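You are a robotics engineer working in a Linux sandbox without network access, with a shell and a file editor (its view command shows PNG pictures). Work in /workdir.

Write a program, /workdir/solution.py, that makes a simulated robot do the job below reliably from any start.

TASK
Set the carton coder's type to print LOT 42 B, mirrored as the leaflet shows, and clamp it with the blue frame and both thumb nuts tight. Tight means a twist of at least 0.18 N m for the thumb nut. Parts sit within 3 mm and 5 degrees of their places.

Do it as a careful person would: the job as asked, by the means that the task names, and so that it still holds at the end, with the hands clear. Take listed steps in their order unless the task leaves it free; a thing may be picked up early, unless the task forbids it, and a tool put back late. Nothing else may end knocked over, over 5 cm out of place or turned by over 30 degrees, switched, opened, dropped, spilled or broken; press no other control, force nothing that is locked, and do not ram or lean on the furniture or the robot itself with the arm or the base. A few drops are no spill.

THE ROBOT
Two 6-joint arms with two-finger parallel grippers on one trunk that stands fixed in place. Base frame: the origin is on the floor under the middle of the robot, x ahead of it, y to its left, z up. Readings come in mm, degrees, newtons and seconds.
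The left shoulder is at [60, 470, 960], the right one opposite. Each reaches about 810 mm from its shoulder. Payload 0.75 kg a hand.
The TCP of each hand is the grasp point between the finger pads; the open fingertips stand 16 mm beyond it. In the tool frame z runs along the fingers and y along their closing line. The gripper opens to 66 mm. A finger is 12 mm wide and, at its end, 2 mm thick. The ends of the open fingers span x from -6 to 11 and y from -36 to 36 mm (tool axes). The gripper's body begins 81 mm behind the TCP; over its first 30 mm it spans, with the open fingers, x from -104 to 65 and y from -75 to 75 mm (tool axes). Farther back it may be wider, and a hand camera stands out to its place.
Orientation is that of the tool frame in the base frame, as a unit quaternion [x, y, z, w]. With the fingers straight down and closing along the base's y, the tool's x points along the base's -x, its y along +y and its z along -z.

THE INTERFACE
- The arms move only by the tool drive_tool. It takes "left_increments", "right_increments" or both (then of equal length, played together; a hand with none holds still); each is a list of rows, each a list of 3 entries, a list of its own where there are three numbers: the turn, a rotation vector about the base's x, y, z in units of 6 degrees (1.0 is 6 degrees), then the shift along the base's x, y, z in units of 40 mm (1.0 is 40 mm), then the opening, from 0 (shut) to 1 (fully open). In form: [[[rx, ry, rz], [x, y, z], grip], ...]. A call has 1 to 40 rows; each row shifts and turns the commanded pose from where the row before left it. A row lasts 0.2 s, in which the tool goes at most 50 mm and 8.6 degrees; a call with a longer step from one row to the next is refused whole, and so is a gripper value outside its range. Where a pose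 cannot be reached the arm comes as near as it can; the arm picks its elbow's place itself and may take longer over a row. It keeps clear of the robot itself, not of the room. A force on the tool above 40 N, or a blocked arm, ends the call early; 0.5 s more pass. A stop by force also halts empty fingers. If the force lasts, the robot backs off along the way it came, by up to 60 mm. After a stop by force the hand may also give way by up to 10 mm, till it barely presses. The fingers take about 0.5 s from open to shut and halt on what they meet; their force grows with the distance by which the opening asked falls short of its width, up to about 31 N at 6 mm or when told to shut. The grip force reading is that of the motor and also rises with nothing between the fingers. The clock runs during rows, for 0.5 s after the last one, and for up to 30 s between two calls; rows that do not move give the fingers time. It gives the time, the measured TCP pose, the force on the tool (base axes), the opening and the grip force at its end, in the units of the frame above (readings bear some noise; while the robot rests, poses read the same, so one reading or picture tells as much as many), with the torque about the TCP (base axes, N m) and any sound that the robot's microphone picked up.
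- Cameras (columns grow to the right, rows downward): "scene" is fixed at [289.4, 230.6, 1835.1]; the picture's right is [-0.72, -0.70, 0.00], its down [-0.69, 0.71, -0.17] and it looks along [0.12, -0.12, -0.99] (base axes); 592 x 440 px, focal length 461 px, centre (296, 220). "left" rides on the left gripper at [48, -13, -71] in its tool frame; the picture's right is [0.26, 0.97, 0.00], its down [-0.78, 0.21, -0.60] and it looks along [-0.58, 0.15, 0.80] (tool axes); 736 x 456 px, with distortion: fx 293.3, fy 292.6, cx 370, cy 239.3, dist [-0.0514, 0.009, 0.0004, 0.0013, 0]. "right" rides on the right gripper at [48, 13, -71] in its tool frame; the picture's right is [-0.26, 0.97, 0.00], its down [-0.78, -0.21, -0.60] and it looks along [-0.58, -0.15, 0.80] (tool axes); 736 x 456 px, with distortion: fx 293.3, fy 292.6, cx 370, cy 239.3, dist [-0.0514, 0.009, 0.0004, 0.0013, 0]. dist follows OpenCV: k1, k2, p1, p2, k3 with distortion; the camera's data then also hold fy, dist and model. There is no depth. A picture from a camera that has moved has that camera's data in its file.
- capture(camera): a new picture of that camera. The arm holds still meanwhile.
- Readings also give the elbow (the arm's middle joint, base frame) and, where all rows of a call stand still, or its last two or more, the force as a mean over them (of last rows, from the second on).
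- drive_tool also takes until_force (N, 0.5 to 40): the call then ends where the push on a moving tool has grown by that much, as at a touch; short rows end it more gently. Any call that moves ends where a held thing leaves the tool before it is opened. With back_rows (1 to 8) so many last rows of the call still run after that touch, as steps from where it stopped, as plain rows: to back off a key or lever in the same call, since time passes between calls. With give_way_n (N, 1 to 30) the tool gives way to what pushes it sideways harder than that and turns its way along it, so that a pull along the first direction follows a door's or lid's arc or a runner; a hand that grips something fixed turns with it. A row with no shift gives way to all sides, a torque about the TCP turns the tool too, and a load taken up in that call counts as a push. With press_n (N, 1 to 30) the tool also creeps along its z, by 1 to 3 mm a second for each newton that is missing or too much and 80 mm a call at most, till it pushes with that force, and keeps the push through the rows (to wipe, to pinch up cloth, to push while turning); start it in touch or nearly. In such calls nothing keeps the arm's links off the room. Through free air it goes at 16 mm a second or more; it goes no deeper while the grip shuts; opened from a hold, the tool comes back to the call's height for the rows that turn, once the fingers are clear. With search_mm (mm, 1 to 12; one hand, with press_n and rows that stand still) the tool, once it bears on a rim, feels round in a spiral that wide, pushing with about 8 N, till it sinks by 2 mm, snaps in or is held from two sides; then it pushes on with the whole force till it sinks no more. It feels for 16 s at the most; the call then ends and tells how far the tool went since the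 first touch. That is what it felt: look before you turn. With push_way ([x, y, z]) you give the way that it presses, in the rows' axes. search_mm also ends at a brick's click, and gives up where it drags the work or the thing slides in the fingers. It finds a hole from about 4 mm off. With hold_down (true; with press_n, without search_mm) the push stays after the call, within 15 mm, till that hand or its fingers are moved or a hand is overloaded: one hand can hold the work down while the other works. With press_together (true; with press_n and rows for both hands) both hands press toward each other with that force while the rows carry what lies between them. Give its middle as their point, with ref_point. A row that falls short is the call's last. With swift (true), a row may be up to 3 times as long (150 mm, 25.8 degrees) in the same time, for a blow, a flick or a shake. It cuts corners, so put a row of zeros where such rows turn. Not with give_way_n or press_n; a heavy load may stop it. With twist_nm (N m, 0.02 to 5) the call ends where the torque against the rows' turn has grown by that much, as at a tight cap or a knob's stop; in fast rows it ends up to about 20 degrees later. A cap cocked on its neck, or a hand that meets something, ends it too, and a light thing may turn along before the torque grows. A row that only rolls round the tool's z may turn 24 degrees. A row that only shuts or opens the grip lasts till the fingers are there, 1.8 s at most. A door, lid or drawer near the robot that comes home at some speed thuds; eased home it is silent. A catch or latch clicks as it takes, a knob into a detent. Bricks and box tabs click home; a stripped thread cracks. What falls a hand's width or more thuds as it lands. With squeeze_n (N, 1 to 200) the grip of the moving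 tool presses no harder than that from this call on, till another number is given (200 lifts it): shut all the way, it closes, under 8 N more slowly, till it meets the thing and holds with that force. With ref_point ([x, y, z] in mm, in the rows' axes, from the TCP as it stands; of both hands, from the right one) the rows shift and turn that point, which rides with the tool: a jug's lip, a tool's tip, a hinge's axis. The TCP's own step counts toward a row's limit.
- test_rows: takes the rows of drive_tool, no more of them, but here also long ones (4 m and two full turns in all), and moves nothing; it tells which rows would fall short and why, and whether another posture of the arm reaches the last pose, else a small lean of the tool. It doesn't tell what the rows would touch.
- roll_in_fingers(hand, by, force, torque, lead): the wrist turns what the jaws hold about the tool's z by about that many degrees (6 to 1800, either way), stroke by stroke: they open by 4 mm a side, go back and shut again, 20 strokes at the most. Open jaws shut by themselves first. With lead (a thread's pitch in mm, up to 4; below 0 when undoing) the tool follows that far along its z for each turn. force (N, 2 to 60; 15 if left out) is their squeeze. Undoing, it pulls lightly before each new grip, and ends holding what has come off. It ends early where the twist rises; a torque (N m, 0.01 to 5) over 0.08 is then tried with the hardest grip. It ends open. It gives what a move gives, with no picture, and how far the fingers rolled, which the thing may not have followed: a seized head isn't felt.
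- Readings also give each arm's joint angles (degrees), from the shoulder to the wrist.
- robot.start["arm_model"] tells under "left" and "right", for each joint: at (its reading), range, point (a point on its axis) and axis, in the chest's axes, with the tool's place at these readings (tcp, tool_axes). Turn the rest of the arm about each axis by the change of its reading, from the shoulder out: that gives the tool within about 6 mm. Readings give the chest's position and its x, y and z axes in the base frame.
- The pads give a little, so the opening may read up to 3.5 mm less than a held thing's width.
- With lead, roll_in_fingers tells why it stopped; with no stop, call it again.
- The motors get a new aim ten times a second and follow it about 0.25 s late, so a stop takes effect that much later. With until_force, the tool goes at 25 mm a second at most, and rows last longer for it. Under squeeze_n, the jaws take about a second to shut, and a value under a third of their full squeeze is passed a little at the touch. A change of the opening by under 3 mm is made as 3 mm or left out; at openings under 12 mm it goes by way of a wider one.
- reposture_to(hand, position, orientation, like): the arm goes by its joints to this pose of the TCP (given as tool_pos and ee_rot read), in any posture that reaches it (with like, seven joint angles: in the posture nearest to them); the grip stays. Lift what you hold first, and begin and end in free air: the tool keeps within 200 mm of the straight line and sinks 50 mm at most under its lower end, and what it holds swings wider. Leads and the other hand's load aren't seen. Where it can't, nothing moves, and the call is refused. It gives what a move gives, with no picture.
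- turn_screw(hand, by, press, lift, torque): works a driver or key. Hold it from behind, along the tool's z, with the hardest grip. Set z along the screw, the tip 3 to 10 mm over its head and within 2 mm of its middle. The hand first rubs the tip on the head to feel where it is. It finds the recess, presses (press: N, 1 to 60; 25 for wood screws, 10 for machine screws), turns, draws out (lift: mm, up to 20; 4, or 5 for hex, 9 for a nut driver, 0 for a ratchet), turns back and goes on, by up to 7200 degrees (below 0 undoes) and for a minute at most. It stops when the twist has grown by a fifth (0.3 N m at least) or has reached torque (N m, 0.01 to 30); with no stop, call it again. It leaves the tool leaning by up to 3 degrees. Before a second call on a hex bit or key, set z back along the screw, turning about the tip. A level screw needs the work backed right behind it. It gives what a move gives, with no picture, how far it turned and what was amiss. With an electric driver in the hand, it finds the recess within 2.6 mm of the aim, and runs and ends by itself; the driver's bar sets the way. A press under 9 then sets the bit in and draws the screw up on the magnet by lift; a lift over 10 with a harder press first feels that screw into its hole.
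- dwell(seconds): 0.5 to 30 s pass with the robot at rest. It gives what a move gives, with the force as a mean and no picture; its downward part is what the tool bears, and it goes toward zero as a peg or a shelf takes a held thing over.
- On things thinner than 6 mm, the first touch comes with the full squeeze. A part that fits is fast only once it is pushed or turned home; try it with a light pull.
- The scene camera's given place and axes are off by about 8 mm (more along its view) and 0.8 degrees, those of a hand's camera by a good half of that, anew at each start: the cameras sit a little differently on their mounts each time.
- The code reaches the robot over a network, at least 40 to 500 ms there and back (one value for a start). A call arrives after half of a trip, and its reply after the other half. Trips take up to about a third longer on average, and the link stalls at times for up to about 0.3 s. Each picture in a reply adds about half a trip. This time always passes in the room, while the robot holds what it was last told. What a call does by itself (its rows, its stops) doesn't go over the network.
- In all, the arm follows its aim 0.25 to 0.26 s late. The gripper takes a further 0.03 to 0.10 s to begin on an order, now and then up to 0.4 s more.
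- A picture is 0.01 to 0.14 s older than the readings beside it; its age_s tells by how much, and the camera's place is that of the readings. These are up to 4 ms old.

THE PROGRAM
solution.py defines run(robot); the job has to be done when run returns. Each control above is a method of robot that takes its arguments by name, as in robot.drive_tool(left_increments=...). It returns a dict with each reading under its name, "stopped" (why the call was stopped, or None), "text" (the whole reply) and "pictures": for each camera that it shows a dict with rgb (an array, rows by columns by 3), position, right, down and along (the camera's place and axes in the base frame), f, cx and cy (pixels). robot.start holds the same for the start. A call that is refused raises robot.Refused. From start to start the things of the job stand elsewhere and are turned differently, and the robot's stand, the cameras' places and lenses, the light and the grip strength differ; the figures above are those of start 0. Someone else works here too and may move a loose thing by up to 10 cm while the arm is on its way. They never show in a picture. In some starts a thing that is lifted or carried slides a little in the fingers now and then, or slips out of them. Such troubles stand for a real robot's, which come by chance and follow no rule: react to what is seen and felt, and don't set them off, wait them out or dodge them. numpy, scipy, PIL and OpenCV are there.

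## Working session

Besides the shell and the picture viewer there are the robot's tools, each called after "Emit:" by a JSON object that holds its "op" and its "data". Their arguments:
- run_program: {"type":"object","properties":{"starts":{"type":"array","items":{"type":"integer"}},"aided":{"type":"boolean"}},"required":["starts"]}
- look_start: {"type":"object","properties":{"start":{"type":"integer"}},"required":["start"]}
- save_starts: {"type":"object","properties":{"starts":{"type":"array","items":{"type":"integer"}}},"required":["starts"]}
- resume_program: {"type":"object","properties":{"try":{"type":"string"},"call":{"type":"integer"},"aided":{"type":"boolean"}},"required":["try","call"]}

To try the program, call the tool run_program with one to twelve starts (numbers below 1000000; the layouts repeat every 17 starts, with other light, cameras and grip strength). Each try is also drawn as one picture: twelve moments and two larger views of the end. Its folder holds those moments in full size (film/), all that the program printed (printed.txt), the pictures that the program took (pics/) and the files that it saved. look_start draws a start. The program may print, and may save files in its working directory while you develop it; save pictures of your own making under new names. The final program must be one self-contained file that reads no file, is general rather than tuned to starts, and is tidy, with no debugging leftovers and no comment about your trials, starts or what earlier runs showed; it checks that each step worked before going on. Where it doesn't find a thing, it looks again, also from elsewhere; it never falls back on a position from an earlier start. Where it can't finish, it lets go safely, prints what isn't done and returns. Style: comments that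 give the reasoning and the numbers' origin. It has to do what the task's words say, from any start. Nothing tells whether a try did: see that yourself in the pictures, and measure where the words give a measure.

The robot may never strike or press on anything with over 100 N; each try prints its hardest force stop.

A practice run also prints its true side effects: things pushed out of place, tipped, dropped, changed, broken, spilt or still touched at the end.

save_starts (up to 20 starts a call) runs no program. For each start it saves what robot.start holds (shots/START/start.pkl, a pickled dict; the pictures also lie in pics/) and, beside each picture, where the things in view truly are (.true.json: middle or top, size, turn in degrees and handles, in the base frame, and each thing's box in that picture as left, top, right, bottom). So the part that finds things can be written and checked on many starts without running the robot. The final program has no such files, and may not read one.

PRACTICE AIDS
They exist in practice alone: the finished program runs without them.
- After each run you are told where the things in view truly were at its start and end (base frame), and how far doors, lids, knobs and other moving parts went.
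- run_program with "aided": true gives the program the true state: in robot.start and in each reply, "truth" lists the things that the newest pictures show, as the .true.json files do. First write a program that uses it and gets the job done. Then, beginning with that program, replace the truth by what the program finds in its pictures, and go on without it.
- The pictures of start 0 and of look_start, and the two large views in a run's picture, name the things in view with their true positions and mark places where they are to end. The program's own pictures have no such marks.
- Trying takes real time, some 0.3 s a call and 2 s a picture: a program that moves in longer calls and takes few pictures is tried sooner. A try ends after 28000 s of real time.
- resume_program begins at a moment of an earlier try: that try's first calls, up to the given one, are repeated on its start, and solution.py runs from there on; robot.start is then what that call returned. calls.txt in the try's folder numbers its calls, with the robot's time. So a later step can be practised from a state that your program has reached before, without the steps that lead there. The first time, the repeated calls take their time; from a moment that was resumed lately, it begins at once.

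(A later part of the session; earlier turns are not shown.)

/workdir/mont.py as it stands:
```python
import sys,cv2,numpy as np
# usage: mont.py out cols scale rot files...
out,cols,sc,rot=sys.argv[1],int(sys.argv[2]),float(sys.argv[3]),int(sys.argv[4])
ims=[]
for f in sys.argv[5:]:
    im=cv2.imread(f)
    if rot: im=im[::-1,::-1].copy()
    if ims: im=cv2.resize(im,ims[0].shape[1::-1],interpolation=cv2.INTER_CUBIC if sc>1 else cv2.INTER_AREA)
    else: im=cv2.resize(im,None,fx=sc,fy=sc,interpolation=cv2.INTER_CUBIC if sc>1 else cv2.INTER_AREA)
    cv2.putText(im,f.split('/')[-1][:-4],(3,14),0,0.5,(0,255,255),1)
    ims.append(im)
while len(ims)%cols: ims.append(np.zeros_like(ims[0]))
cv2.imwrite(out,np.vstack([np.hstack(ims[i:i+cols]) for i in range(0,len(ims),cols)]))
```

```bash
cd /workdir/runs/004_start3; cut -c1-170 printed.txt | head -130; cd ../..; P=runs/004_start3/pics; ls $P/*.png | tr '\n' ' '; python3 mont.py tmp/a.png 2 1.3 1 $(ls $P/*_right.png | sed -n 2,7p)
```

```text
right go [ 330. -300. 1030.] err [ 1.6 -1.2  0.3] [-0.3  0.1  0.1] None [6.4, 2.4, 1.7] 65.9 [32.0, -6.9, 0.0, 103.6, -0.3, 83.7, 31.9] []
right go [ 330. -300.  950.] err [ 0.5 -1.5  6.3] [-0.8 -0.6  0.1] None [0.9, -0.1, 2.8] 65.9 [47.5, -1.7, 0.0, 116.5, -26.7, 72.2, 110.2] []
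right go [ 301.  -502.4  860. ] err [-1.2  1.7  8.3] [-0.9 -1.1  0.3] None [0.5, 0.1, 2.5] 65.9 [3.8, -13.6, 0.0, 146.9, -21.6, 39.3, 72.5] []
right go [ 307.  -510.4  835. ] err [-1.2  2.3  9.2] [-0.9 -0.7  0.3] None [0.6, 0.9, 2.9] 65.9 [1.5, -7.8, 0.0, 147.6, -24.2, 32.9, 73.8] []
right go [ 380.9 -442.2  850. ] err [-5.7 -2.   4.1] [-1.1 -0.1  0.1] None [-4.1, -2.0, 0.7] 65.9 [14.0, 3.5, 0.0, 130.9, -22.4, 42.0, 83.1] []
right go [ 460.7 -382.1  850. ] err [-7.6 -6.1  1.3] [-1.3 -0.   0.1] None [-5.5, -2.1, 0.4] 65.9 [19.4, 17.6, 0.0, 110.4, -20.4, 49.7, 85.1] []
right go [ 540.6 -321.9  850. ] err [-6.1 -7.1 -1.2] [-1.3  0.1 -0.5] None [-8.0, -4.1, 1.3] 65.9 [22.8, 33.5, 0.0, 83.7, -18.0, 61.1, 84.7] []
right go [ 460.7 -382.1  950. ] err [ 0.5  2.6 -5.7] [-1.4  0.3 -0. ] None [7.1, 3.0, -1.1] 65.9 [20.2, 10.9, 0.0, 100.0, -16.9, 66.4, 79.4] []
right go [ 490.8 -422.   955. ] err [-4.   0.3 -0.9] [-1.1  0.1 -0.2] None [-7.4, -0.4, -1.3] 65.9 [13.3, 12.3, 0.0, 95.9, -16.1, 66.8, 72.0] []
right go [ 411.  -482.2  955. ] err [0.9 1.7 0.2] [-1.   0.3 -0.1] None [5.9, 1.3, 0.5] 65.9 [6.0, -2.5, 0.0, 115.0, -15.7, 61.1, 65.9] []
right go [ 331.1 -542.4  955. ] err [2.8 1.  1.9] [-0.7 -0.1 -0.2] None [6.0, 0.7, 0.5] 65.9 [-6.5, -17.4, 0.0, 129.9, -13.7, 57.8, 52.8] []
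right go [ 328.9 -456.4  955. ] err [-3.4 -2.1  1.5] [-0.9  0.  -0. ] None [-3.0, -2.0, -1.7] 65.9 [13.3, -18.0, 0.0, 130.5, -16.4, 62.5, 73.2] []
right go [ 400. -200.  950.] err [-2.3 -3.2  0.9] [-0.6 -0.3 -0.5] None [-6.0, -4.3, -0.8] 65.9 [38.6, 16.4, 0.0, 89.2, -0.6, 74.6, 39.2] []
right go [ 489. -131.  900.] err [-3.8 -2.  -2. ] [-0.6 -0.1 -0.1] None [-9.1, -6.9, -1.5] 65.9 [38.6, 42.6, 0.0, 55.7, -0.5, 82.1, 38.7] []
right go [ 509. -131.  840.] err [-5.6 -1.8 -2.2] [-0.7  0.2  0. ] None [-10.3, -7.0, 0.6] 65.9 [37.4, 49.8, 0.0, 53.8, -0.4, 77.0, 37.5] []
right go [509. -71. 820.] err [-4.2 -2.3 -4.6] [-0.6  0.   0.6] None [-10.8, -11.0, 0.2] 65.9 [41.9, 65.5, 0.0, 27.3, -0.4, 87.6, 41.4] []
right go [ 509. -191.  820.] err [ -3.3  -1.  -11.6] [-0.8  0.8 -0.3] None [8.9, 5.9, -3.1] 65.9 [32.0, 45.2, 0.0, 68.7, -0.2, 67.3, 32.3] []
right go [ 479. -131.  830.] err [ -3.5  -3.1 -12.4] [-1.1  0.8  0.1] None [7.4, 6.4, -4.0] 65.9 [45.5, 36.4, 0.0, 87.2, -26.5, 42.8, 62.6] []
right go [ 469. -131.  830.] err [-2.6 -2.7 -0.5] [-0.7 -0.7 -0.1] None [-11.8, -8.9, -0.1] 65.9 [35.6, 57.9, 0.0, 41.9, 10.6, 96.5, 35.5] []
right go [ 489. -131.  840.] err [ -5.9  -0.4 -13.4] [-1.9  0.9  0.8] None [11.8, 9.0, -3.1] 65.9 [35.4, 48.5, 0.0, 59.0, 9.2, 75.4, 82.2] []
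right go [ 489. -131.  850.] err [ -3.2  -6.3 -14.4] [-2.5  2.   0. ] None [7.2, 5.0, -1.7] 65.9 [38.3, 48.0, 0.0, 57.7, -0.7, 77.4, 136.4] []
right go [ 489. -131.  850.] err [ -4.8  -0.8 -12.6] [-2.8  2.1  0.4] None [8.3, 4.8, -3.4] 65.9 [30.7, 36.4, 0.0, 83.8, 30.2, 47.6, 110.5] []
right go [ 489. -101.  820.] err [-5.5 -5.6 -3.4] [-2.4  1.2  0.4] None [-7.0, -5.2, 1.8] 65.9 [33.3, 40.2, 0.0, 81.3, 30.7, 44.4, 111.5] []
SKIP [ 489. -111.  840.] None
right go [ 489. -131.  900.] err [-1.  -3.5 -3.8] [-1.6  0.9  0.1] None [-10.2, -8.0, -1.1] 65.9 [38.3, 44.3, 0.0, 52.8, -0.6, 84.6, 136.3] []
right go [ 489. -131.  880.] err [-2.8 -0.1 -5.7] [-0.   0.6 -0.3] None [4.1, 3.3, -0.1] 65.9 [38.4, 44.3, 0.0, 57.1, 0.4, 79.1, -11.4] []
right go [ 489. -131.  840.] err [-3.   1.2  2. ] [0.6 0.9 0.1] None [2.1, 1.9, 2.2] 65.9 [38.3, 46.3, 0.0, 59.6, 1.0, 74.4, -44.2] []
right go [489. -81. 820.] err [-3.  -4.4 -2.2] [0.3 1.3 0.3] None [-10.5, -9.9, 0.2] 65.9 [41.7, 56.4, 0.0, 45.0, 1.0, 79.5, -40.8] []
right go [ 489. -131.  840.] err [ -4.9   0.1 -13.3] [-1.   3.1 -0.3] None [11.1, 9.2, -3.1] 65.9 [38.2, 49.1, 0.0, 57.4, 1.2, 76.5, -91.7] []
right go [ 489. -131.  840.] err [ -5.   -4.1 -12.5] [-2.1  3.1 -0.7] None [-2.2, -2.2, -2.9] 65.9 [38.2, 49.0, 0.0, 57.5, 0.3, 77.2, -141.2] []
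right go [ 489. -131.  840.] err [ -2.   -5.  -11.7] [-2.   3.  -0.5] None [7.0, 7.1, -3.9] 65.9 [45.4, 36.3, 0.0, 86.1, -30.3, 43.5, -115.0] []
right go [ 489. -131.  900.] err [ -3.1  -7.2 -16.5] [-2.2  3.2 -0.7] None [1.2, -1.0, -4.4] 65.9 [45.4, 31.0, 0.0, 83.7, -26.9, 50.7, -120.0] []
right go [ 318. -279.  900.] err [-0.3  1.5  1.5] [-0.5 -0.2  0.8] None [6.1, 3.7, -1.1] 65.9 [37.0, 1.3, 0.0, 120.3, -0.6, 58.5, 36.5] []
right go [ 318. -279.  840.] err [-0.8  0.9  7.6] [ 0.1 -0.8  0.5] None [0.1, 0.6, 2.6] 65.9 [37.0, 7.3, 0.0, 125.1, -0.5, 46.9, 36.8] []
right go [ 318. -279.  830.] err [-4.  -2.1  4.4] [-0.3 -0.8  0.1] None [-6.1, -2.6, 0.8] 65.9 [29.5, 21.1, 0.0, 111.1, 12.2, 69.7, 23.0] []
right go [ 318. -279.  810.] err [ 0.  -3.8  2.6] [-0.5  0.1 -0.3] None [4.8, 3.6, -2.3] 65.9 [42.5, 8.5, 0.0, 135.3, -23.3, 27.4, 62.6] []
right go [ 318. -279.  840.] err [-5.5 -3.2  2.1] [-2.1  0.3  1. ] None [-3.3, -1.8, -1.1] 65.9 [37.5, 8.4, 0.0, 125.1, -1.9, 48.2, 127.8] []
right go [ 318. -279.  830.] err [-2.8 -0.6  3.4] [-2.3  0.7  0.4] None [4.9, 3.5, -2.6] 65.9 [26.7, 6.5, 0.0, 132.9, 28.0, 36.3, 94.3] []
right go [ 450. -110.  890.] err [-3.3 -5.4 -1.1] [-2.   0.9 -0. ] None [-6.5, -4.8, 0.6] 65.9 [36.3, 28.4, 0.0, 85.7, 21.2, 51.9, 123.3] []
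right go [500. -60. 850.] err [-1.7 -7.2 -2.9] [-2.2  1.1 -0.2] None [-7.9, -7.0, 1.1] 65.9 [37.2, 45.5, 0.0, 63.3, 19.5, 56.7, 126.9] []
right go [503. -60. 850.] err [-2.5 -5.3 -2.6] [-2.3  1.  -0. ] None [-8.8, -6.6, 1.0] 65.9 [37.2, 46.1, 0.0, 62.1, 19.5, 57.4, 126.9] []
right go [506. -60. 850.] err [-3.6 -3.3 -3.4] [-2.2  1.1  0.1] None [-9.6, -6.9, 0.2] 65.9 [37.2, 46.8, 0.0, 60.8, 19.4, 57.9, 126.9] []
right go [509. -60. 850.] err [-5.2 -2.3 -4.4] [-2.2  1.   0.2] None [-10.2, -7.3, 0.4] 65.9 [37.2, 47.4, 0.0, 59.9, 19.4, 58.2, 126.9] []
right go [510. -60. 850.] err [-5.4 -1.5 -3.1] [-2.2  1.   0.4] None [-10.4, -7.2, 0.2] 65.9 [37.2, 47.6, 0.0, 59.4, 19.3, 58.6, 126.9] []
right go [511. -60. 850.] err [-5.5 -0.8 -2.8] [-2.1  1.1  0.5] None [-9.8, -8.4, 0.7] 65.9 [37.2, 47.8, 0.0, 58.9, 19.3, 58.9, 126.9] []
right go [512. -60. 850.] err [-6.3 -0.8 -2.6] [-2.1  1.1  0.5] None [-10.1, -6.8, 1.2] 65.9 [37.2, 47.8, 0.0, 58.7, 19.3, 59.0, 126.9] []
right go [513. -60. 850.] err [-6.2 -1.4 -2.6] [-2.3  1.1  0.4] None [-9.8, -7.5, 1.2] 65.9 [37.1, 48.0, 0.0, 58.4, 19.3, 59.2, 126.9] []
right go [510. -60. 850.] err [-2.9 -1.2 -2.5] [-2.2  1.   0.5] None [0.6, 0.6, 0.8] 65.9 [37.1, 48.0, 0.0, 58.4, 19.3, 59.1, 126.9] []
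right go [507. -60. 850.] err [-0.8 -2.5 -6.6] [-2.4  1.1  0.2] None [6.9, 3.8, 0.4] 65.9 [37.1, 48.0, 0.0, 59.2, 19.3, 58.4, 126.9] []
right go [504. -60. 850.] err [ -0.7  -5.1 -13.4] [-2.8  1.6  0. ] None [9.5, 7.2, -2.5] 65.9 [37.1, 48.0, 0.0, 60.4, 19.3, 57.8, 126.9] []
right go [501. -60. 850.] err [  0.4  -7.1 -15.8] [-3.   1.8 -0. ] None [11.5, 7.6, -2.5] 65.9 [37.1, 47.7, 0.0, 61.4, 19.3, 57.4, 126.9] []
right go [498. -60. 850.] err [ -0.4  -7.3 -15.8] [-3.   1.7 -0.2] None [11.2, 7.3, -2.4] 65.9 [37.3, 47.0, 0.0, 62.7, 19.3, 56.7, 126.9] []
right go [495. -60. 850.] err [ -0.4  -7.  -15.6] [-3.   1.7 -0.1] None [10.9, 8.1, -2.3] 65.9 [37.5, 46.5, 0.0, 63.7, 19.3, 56.2, 126.9] []
right go [494. -60. 850.] err [  0.3  -7.3 -15.1] [-3.   1.7 -0.1] None [11.2, 7.8, -2.5] 65.9 [37.5, 46.3, 0.0, 63.9, 19.3, 56.2, 126.9] []
right go [493. -60. 850.] err [ -0.5  -7.2 -15.5] [-3.   1.7 -0.1] None [10.8, 7.1, -3.1] 65.9 [37.6, 46.0, 0.0, 64.5, 19.3, 55.8, 126.9] []
right go [492. -60. 850.] err [ -0.4  -6.4 -15.2] [-3.   1.7 -0.1] None [10.2, 7.3, -3.3] 65.9 [37.8, 46.0, 0.0, 64.5, 19.3, 55.8, 127.0] []
right go [491. -60. 850.] err [ -0.9  -6.5 -14.2] [-3.   1.7 -0.1] None [10.6, 8.6, -3.5] 65.9 [37.9, 45.7, 0.0, 65.1, 19.3, 55.6, 127.1] []
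right go [500. -60. 850.] err [-6.1 -2.3 -4.1] [-2.4  1.1  0.4] None [-8.0, -5.9, -0.4] 65.9 [37.9, 45.6, 0.0, 63.1, 19.3, 56.8, 127.1] []
right go [500. -57. 850.] err [-3.6 -3.2 -2. ] [-2.2  1.1  0.1] None [-9.8, -6.5, 0.3] 65.9 [37.9, 46.1, 0.0, 62.0, 19.3, 57.3, 127.4] []
right go [500. -54. 850.] err [-1.9 -5.4 -2.6] [-2.3  1.1 -0.2] None [-9.7, -7.6, 0.3] 65.9 [37.9, 46.5, 0.0, 61.3, 19.1, 57.5, 127.9] []
right go [500. -51. 850.] err [-1.2 -6.3 -1.9] [-2.3  1.1 -0.2] None [-9.4, -7.4, 0.5] 65.9 [38.0, 46.9, 0.0, 60.5, 19.0, 57.8, 128.3] []
right go [500. -50. 850.] err [-0.9 -5.9 -2.2] [-2.3  1.1 -0.2] None [-8.2, -8.2, 1.1] 65.9 [38.1, 47.1, 0.0, 60.1, 18.9, 57.9, 128.4] []
right go [500. -49. 850.] err [-0.7 -5.9 -2.4] [-2.3  1.1 -0.2] None [-8.5, -7.6, 0.6] 65.9 [38.2, 47.3, 0.0, 59.7, 18.9, 58.1, 128.5] []
right go [500. -48. 850.] err [-1.2 -5.4 -2.5] [-2.3  1.1 -0.2] None [-9.3, -9.0, 1.0] 65.9 [38.3, 47.4, 0.0, 59.5, 18.8, 58.1, 128.7] []
right go [500. -47. 850.] err [-0.9 -5.2 -2.4] [-2.1  1.1 -0.2] None [-9.4, -7.0, 0.9] 65.9 [38.4, 47.6, 0.0, 59.1, 18.8, 58.2, 128.9] []
right go [500. -50. 850.] err [-0.5 -1.9 -2.3] [-2.2  1.  -0.2] None [2.1, 1.6, 1.8] 65.9 [38.4, 47.6, 0.0, 59.1, 18.8, 58.1, 128.9] []
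right go [500. -53. 850.] err [-2.5 -0.6 -6. ] [-2.4  1.2 -0.2] None [4.7, 4.9, -0.2] 65.9 [38.4, 47.6, 0.0, 59.7, 18.8, 57.9, 128.6] []
right go [500. -56. 850.] err [ -5.   -1.2 -12.3] [-2.9  1.7  0.1] None [9.2, 8.4, -1.6] 65.9 [38.3, 47.6, 0.0, 60.8, 19.0, 57.6, 128.1] []
right go [500. -59. 850.] err [ -6.3  -0.8 -16.6] [-3.   2.   0.1] None [10.0, 8.6, -2.6] 65.9 [38.1, 47.6, 0.0, 61.7, 19.1, 57.2, 127.8] []
right go [500. -62. 850.] err [ -5.8  -1.4 -15.7] [-3.   1.9  0.1] None [9.9, 8.7, -2.4] 65.9 [37.8, 47.1, 0.0, 62.6, 19.3, 56.9, 127.2] []
right go [500. -65. 850.] err [ -4.9  -1.3 -15.6] [-3.   2.   0.1] None [10.1, 9.5, -3.8] 65.9 [37.5, 46.9, 0.0, 63.0, 19.4, 56.8, 126.9] []
right go [500. -66. 850.] err [ -5.5  -0.9 -15.5] [-3.   1.9  0.2] None [10.6, 8.5, -2.3] 65.9 [37.5, 46.6, 0.0, 63.4, 19.5, 56.7, 126.8] []
right go [500. -67. 850.] err [ -5.2  -1.5 -14.7] [-3.  2.  0.] None [9.7, 8.6, -2.3] 65.9 [37.3, 46.3, 0.0, 63.8, 19.6, 56.5, 126.5] []
right go [500. -68. 850.] err [ -5.9  -1.  -14.4] [-3.   1.9  0.2] None [10.2, 8.6, -2.3] 65.9 [37.3, 46.1, 0.0, 64.1, 19.6, 56.4, 126.5] []
right go [500. -69. 850.] err [ -5.6  -1.1 -14.4] [-3.  2.  0.] None [10.2, 8.2, -2.7] 65.9 [37.2, 46.1, 0.0, 64.3, 19.7, 56.3, 126.3] []
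right go [500. -60. 850.] err [-1.5 -7.3 -6.9] [-2.5  1.3 -0.2] None [-6.5, -4.7, -1.3] 65.9 [37.2, 46.1, 0.0, 62.9, 19.5, 56.9, 126.9] []
right go [500. -60. 853.] err [-1.3 -6.9 -8.2] [-2.5  1.5 -0.2] None [-1.8, -1.9, -0.7] 65.9 [37.2, 46.1, 0.0, 62.5, 19.4, 57.3, 127.1] []
right go [500. -60. 856.] err [ -1.8  -7.5 -11.4] [-2.7  1.8 -0.2] None [0.0, -0.6, -2.1] 65.9 [37.2, 46.1, 0.0, 62.5, 19.3, 57.6, 127.2] []
right go [500. -60. 859.] err [ -2.1  -7.5 -13.5] [-2.9  2.  -0.3] None [-2.0, -2.6, -2.7] 65.9 [37.2, 46.1, 0.0, 62.3, 19.2, 58.0, 127.4] []
right go [500. -60. 860.] err [ -2.1  -7.4 -14.3] [-2.9  2.  -0.3] None [-2.2, -2.4, -2.7] 65.9 [37.2, 46.1, 0.0, 62.3, 19.2, 58.1, 127.5] []
right go [500. -60. 861.] err [ -2.2  -7.5 -15.3] [-2.9  2.  -0.3] None [0.4, 0.0, -2.6] 65.9 [37.2, 46.1, 0.0, 62.3, 19.2, 58.1, 127.5] []
right go [500. -60. 862.] err [ -2.6  -7.7 -16.4] [-2.9  2.  -0.2] None [-1.5, -1.6, -2.8] 65.9 [37.2, 46.1, 0.0, 62.3, 19.1, 58.2, 127.5] []
right go [500. -60. 863.] err [ -2.7  -8.  -17.2] [-3.   2.1 -0.3] None [0.8, 0.1, -3.7] 65.9 [37.2, 46.1, 0.0, 62.2, 19.1, 58.4, 127.7] []
right go [500. -60. 860.] err [ -2.6  -7.9 -14.1] [-3.   2.1 -0.3] None [1.3, 0.4, -2.6] 65.9 [37.2, 46.1, 0.0, 62.2, 19.1, 58.3, 127.7] []
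right go [500. -60. 857.] err [ -1.6  -7.3 -10.8] [-2.8  1.7 -0.5] None [2.6, 1.4, -1.1] 65.9 [37.2, 46.1, 0.0, 62.2, 19.1, 58.0, 127.7] []
right go [500. -60. 854.] err [-0.4 -6.4 -7.4] [-2.7  1.4 -0.5] None [4.2, 4.2, -0.4] 65.9 [37.2, 46.1, 0.0, 62.2, 19.1, 57.5, 127.7] []
right go [500. -60. 851.] err [ 0.4 -5.9 -4.8] [-2.3  1.3 -0.6] None [4.7, 2.8, 1.1] 65.9 [37.2, 46.1, 0.0, 62.3, 19.2, 57.0, 127.5] []
right go [500. -60. 848.] err [ 0.7 -5.8 -2.5] [-2.2  1.  -0.5] None [4.9, 3.2, 1.1] 65.9 [37.2, 46.1, 0.0, 62.5, 19.3, 56.7, 127.3] []
right go [500. -60. 845.] err [ 1.5 -5.3  0.6] [-2.   0.8 -0.5] None [2.6, 0.9, 1.5] 65.9 [37.2, 46.1, 0.0, 62.5, 19.4, 56.4, 127.1] []
right go [500. -60. 844.] err [ 1.1 -5.4  0.3] [-2.1  0.8 -0.5] None [2.1, 1.6, 2.2] 65.9 [37.2, 46.1, 0.0, 62.8, 19.4, 56.2, 127.0] []
right go [500. -60. 843.] err [ 1.3 -5.3  1.4] [-2.   0.7 -0.5] None [0.7, -0.5, 3.1] 65.9 [37.2, 46.1, 0.0, 62.8, 19.4, 56.1, 127.0] []
right go [500. -60. 842.] err [ 1.4 -5.2  2. ] [-2.   0.7 -0.5] None [0.2, -0.2, 3.6] 65.9 [37.2, 46.1, 0.0, 62.8, 19.4, 56.0, 127.0] []
right go [500. -60. 841.] err [ 1.6 -5.1  1.6] [-2.   0.7 -0.7] None [-0.1, 0.0, 2.0] 65.9 [37.2, 46.2, 0.0, 62.8, 19.5, 55.9, 127.0] []
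right go [500. -60. 850.] err [-0.5 -6.1 -8. ] [-2.3  1.2 -0.5] None [5.0, 2.3, -1.6] 65.9 [37.2, 46.2, 0.0, 62.8, 19.5, 56.5, 127.0] []
right go [500. -60. 850.] err [-3.2 -5.7 -6.3] [-2.4  1.2 -0.4] None [-6.2, -4.3, 0.4] 65.9 [37.2, 46.2, 0.0, 62.4, 19.9, 57.7, 127.0] []
right go [500. -60. 850.] err [-4.2 -3.2 -3.2] [-2.3  1.  -0.4] None [-8.6, -6.9, 1.1] 65.9 [37.2, 46.6, 0.0, 61.3, 20.5, 59.0, 126.7] []
right go [500. -60. 850.] err [-5.1 -1.6 -3.2] [-2.5  0.9 -0.1] None [-9.4, -6.0, 0.9] 65.9 [37.2, 47.3, 0.0, 59.8, 20.9, 60.7, 126.4] []
right go [500. -60. 850.] err [-2.7 -0.5 -2.9] [-2.1  0.9  0.2] None [3.0, 2.1, 1.9] 65.9 [37.2, 47.3, 0.0, 59.8, 20.8, 59.8, 126.3] []
right go [500. -60. 850.] err [ -2.5  -4.2 -11.1] [-2.6  1.4  0.1] None [8.6, 5.9, -1.3] 65.9 [37.2, 47.3, 0.0, 61.3, 20.1, 58.1, 126.4] []
right go [500. -60. 850.] err [ -0.9  -6.4 -15.7] [-2.8  1.7 -0.2] None [11.3, 7.0, -3.4] 65.9 [37.2, 47.3, 0.0, 62.2, 19.4, 56.8, 126.9] []
right go [500. -60. 850.] err [ -0.5  -6.6 -15.2] [-3.   2.  -0.3] None [10.8, 7.7, -2.5] 65.9 [37.4, 46.9, 0.0, 62.9, 18.7, 56.0, 127.6] []
right go [500. -60. 850.] err [ -0.9  -5.6 -15. ] [-2.8  1.8 -0.1] None [11.6, 7.4, -2.9] 65.9 [37.8, 46.2, 0.0, 64.1, 18.1, 54.3, 127.9] []
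right go [500. -60. 850.] err [ -0.5  -6.3 -14.9] [-2.9  1.9 -0.3] None [10.1, 7.4, -3.2] 65.9 [38.1, 45.8, 0.0, 64.9, 17.1, 53.2, 128.9] []
right go [500. -60. 850.] err [-6.1 -1.  -4.8] [-2.5  1.   0. ] None [-8.0, -4.5, -0.1] 65.9 [38.0, 45.7, 0.0, 63.3, 19.2, 56.3, 127.4] []
right go [500. -60. 850.] err [-3.9  0.5 -2.8] [-2.5  0.9  0.1] None [3.8, 2.9, 0.9] 65.9 [37.8, 45.7, 0.0, 63.1, 20.1, 55.9, 126.8] []
right go [500. -60. 850.] err [-4.  -0.5 -7.5] [-2.5  1.1  0.3] None [6.6, 5.3, -0.7] 65.9 [37.5, 45.7, 0.0, 64.4, 21.6, 54.5, 125.1] []
right go [500. -60. 850.] err [ -5.6  -0.7 -12.6] [-2.9  1.4  0. ] None [8.9, 7.2, -2.8] 65.9 [37.4, 45.7, 0.0, 65.5, 22.5, 53.3, 124.5] []
right go [500. -60. 850.] err [ -7.1  -2.4 -12.7] [-2.6  1.7  0.1] None [-4.4, -2.9, -1.7] 65.9 [37.4, 45.7, 0.0, 65.3, 22.0, 54.3, 124.9] []
right go [500. -60. 850.] err [-4.8 -4.6 -9.2] [-2.7  1.4 -0.1] None [-5.7, -2.8, -0.7] 65.9 [37.4, 45.7, 0.0, 64.4, 20.6, 55.4, 126.1] []
right go [500. -60. 850.] err [-3.1 -6.1 -7.3] [-2.3  1.  -0. ] None [-7.2, -5.7, -0.7] 65.9 [37.4, 45.7, 0.0, 63.8, 19.5, 56.0, 126.6] []
right go [500. -60. 850.] err [-1.  -6.6 -2.7] [-2.   0.7 -0.2] None [-8.8, -7.0, 0.3] 65.9 [37.4, 45.8, 0.0, 62.4, 18.4, 57.5, 127.7] []
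right go [500. -60. 850.] err [-1.7 -7.  -2.7] [-2.3  0.8 -0.2] None [-9.4, -8.1, 0.4] 65.9 [37.8, 46.2, 0.0, 61.3, 17.1, 58.7, 128.9] []
right go [500. -60. 850.] err [-1.8 -6.4 -2.1] [-2.1  0.7 -0.2] None [-9.1, -7.9, 0.5] 65.9 [38.1, 46.5, 0.0, 60.4, 16.1, 59.7, 129.8] []
right go [500. -60. 850.] err [-4.8 -0.6 -9.7] [-2.9  1.2  0. ] None [6.9, 5.8, -0.7] 65.9 [38.1, 46.7, 0.0, 62.1, 18.8, 56.9, 127.8] []
right go [500. -60. 850.] err [ -4.8  -1.1 -10.9] [-2.4  1.2  0.5] None [8.4, 6.6, -1.4] 65.9 [37.9, 46.7, 0.0, 62.5, 19.5, 56.5, 127.7] []
right go [500. -60. 850.] err [ -5.1  -1.5 -11.1] [-2.6  1.3  0.7] None [4.6, 3.5, -1.3] 65.9 [37.9, 46.7, 0.0, 62.5, 19.4, 56.6, 128.7] []
right go [500. -60. 850.] err [ -5.6  -2.1 -11.3] [-2.8  1.4  0.6] None [-2.4, -2.6, -2.1] 65.9 [37.9, 46.7, 0.0, 62.5, 19.3, 57.0, 129.8] []
right go [500. -60. 850.] err [ -5.1  -2.  -11.3] [-2.6  1.8 -0.3] None [1.3, 1.7, -2.8] 65.9 [37.9, 46.7, 0.0, 62.5, 19.2, 56.8, 129.9] []
right go [500. -60. 850.] err [ -5.5  -2.1 -11.4] [-2.9  1.7  0. ] None [1.4, 1.9, -1.7] 65.9 [37.9, 46.7, 0.0, 62.5, 19.3, 57.0, 128.5] []
right go [500. -60. 850.] err [ -5.5  -2.1 -11.4] [-2.7  1.9 -0.2] None [4.4, 3.9, -0.8] 65.9 [37.9, 46.7, 0.0, 62.5, 19.3, 57.0, 127.8] []
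right go [500. -60. 850.] err [ -4.7  -1.9 -11.7] [-2.7  1.5 -0.3] None [9.4, 7.9, -1.0] 65.9 [37.9, 46.7, 0.0, 62.6, 19.2, 56.5, 126.7] []
right go [500. -60. 850.] err [ -5.1  -2.  -12.3] [-2.7  1.5 -0. ] None [4.7, 4.8, -2.3] 65.9 [37.9, 46.7, 0.0, 62.8, 19.2, 56.5, 125.4] []
right go [500. -60. 850.] err [ -5.2  -2.1 -12.3] [-2.8  1.6 -0.3] None [6.6, 5.9, -1.1] 65.9 [37.9, 46.7, 0.0, 62.8, 19.2, 56.5, 124.8] []
right go [500. -60. 850.] err [ -7.   -3.  -13.2] [-3.   1.7  0.4] None [-1.3, -1.5, -2.6] 65.9 [37.9, 46.7, 0.0, 62.8, 19.2, 56.9, 127.0] []
right go [ 400. -200.  950.] err [-0.4 -3.  -5.2] [-0.7  0.2 -0.8] None [7.0, 5.8, 0.3] 53.0 [38.3, 17.4, 0.0, 88.9, -0.3, 74.4, 39.1] []
right go [ 400. -200.  950.] err [-0.4 -3.  -5.2] [-0.7  0.3 -0.3] None [3.3, 2.0, 0.1] 40.0 [38.3, 17.4, 0.0, 88.9, -0.3, 74.4, 38.6] []
right go [ 400. -200.  950.] err [-0.4 -3.  -5.2] [-0.7  0.3 -0.3] None [3.4, 2.8, -0.3] 25.9 [38.3, 17.4, 0.0, 88.9, -0.3, 74.4, 38.6] []
right go [ 400. -200.  950.] err [-0.4 -3.  -5.2] [-0.7  0.3 -0.3] None [4.0, 3.4, 0.1] 13.0 [38.3, 17.4, 0.0, 88.9, -0.3, 74.4, 38.6] []
right go [ 400. -200.  950.] err [-0.4 -3.  -5.1] [-0.7  0.3 -0.2] None [4.1, 3.2, -2.1] 0.0 [38.3, 17.4, 0.0, 88.9, -0.3, 74.4, 38.6] []
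right go [ 400. -200.  950.] err [-0.4 -3.2 -5.1] [-0.7  0.3 -0.2] None [1.5, 0.8, 0.3] 65.8 [38.3, 17.4, 0.0, 88.9, -0.3, 74.5, 38.6] []
runs/004_start3/pics/000_left.png runs/004_start3/pics/000_right.png runs/004_start3/pics/000_scene.png runs/004_start3/pics/005_right.png runs/004_start3/pics/007_right.png runs/004_start3/pics/009_right.png runs/004_start3/pics/011_right.png runs/004_start3/pics/013_right.png runs/004_start3/pics/016_right.png runs/004_start3/pics/018_right.png runs/004_start3/pics/020_right.png runs/004_start3/pics/022_right.png runs/004_start3/pics/024_right.png runs/004_start3/pics/028_right.png runs/004_start3/pics/030_right.png runs/004_start3/pics/032_right.png runs/004_start3/pics/034_right.png runs/004_start3/pics/037_right.png runs/004_start3/pics/039_right.png runs/004_start3/pics/042_right.png runs/004_start3/pics/044_right.png runs/004_start3/pics/046_right.png runs/004_start3/pics/048_right.png runs/004_start3/pics/051_right.png runs/004_start3/pics/053_right.png runs/004_start3/pics/056_right.png runs/004_start3/pics/058_right.png runs/004_start3/pics/060_right.png runs/004_start3/pics/062_right.png runs/004_start3/pics/065_right.png runs/004_start3/pics/067_right.png runs/004_start3/pics/071_right.png runs/004_start3/pics/073_right.png runs/004_start3/pics/075_right.png runs/004_start3/pics/078_right.png runs/004_start3/pics/080_right.png runs/004_start3/pics/180_right.png runs/004_start3/pics/182_right.png runs/004_start3/pics/185_right.png runs/004_start3/pics/187_right.png runs/004_start3/pics/189_right.png runs/004_start3/pics/191_right.png runs/004_start3/pics/195_left.png runs/004_start3/pics/197_left.png runs/004_start3/pics/199_left.png runs/004_start3/pics/201_left.png runs/004_start3/pics/204_left.png runs/004_start3/pics/206_left.png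 runs/004_start3/pics/209_left.png runs/004_start3/pics/212_left.png runs/004_start3/pics/214_left.png runs/004_start3/pics/216_left.png runs/004_start3/pics/218_left.png 
```

View /workdir/tmp/a.png

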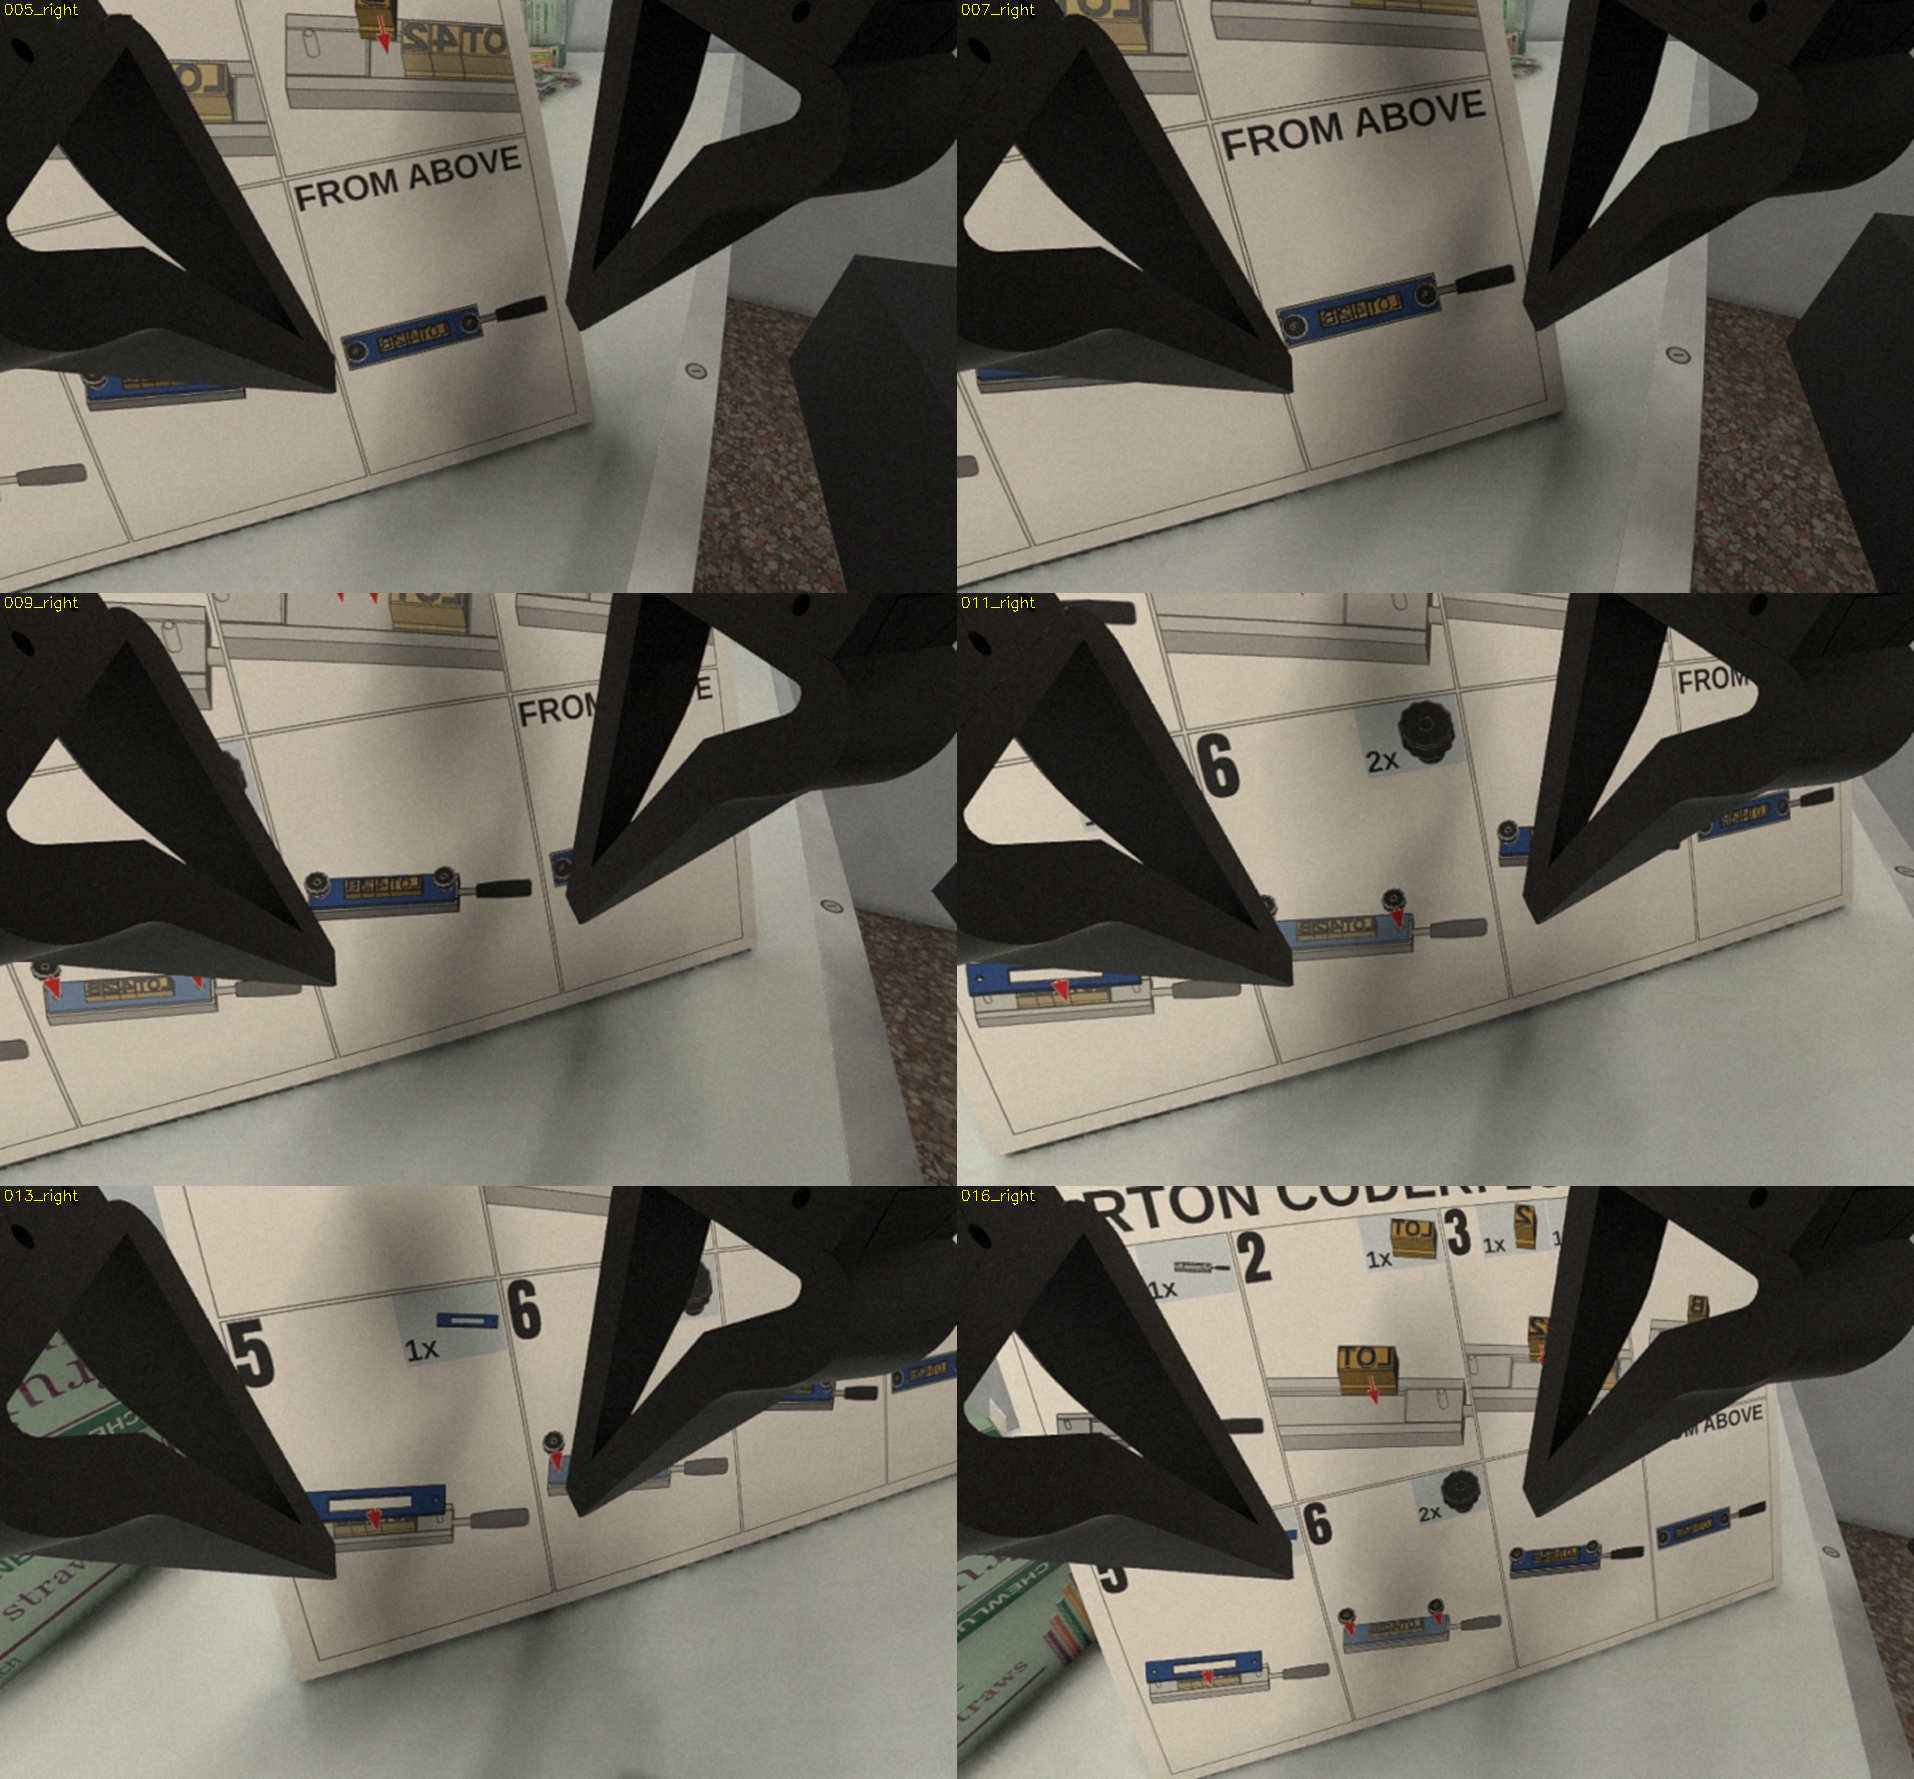

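```bash
cd /workdir; P=runs/004_start3/pics; python3 mont.py tmp/a.png 2 1.3 0 $P/{030,032,037,039,046,048}_right.png; python3 mont.py tmp/b.png 2 1.0 0 $P/{065,073,075,080}_right.png $P/{209,214}_left.png
```

```text
(no output)
```

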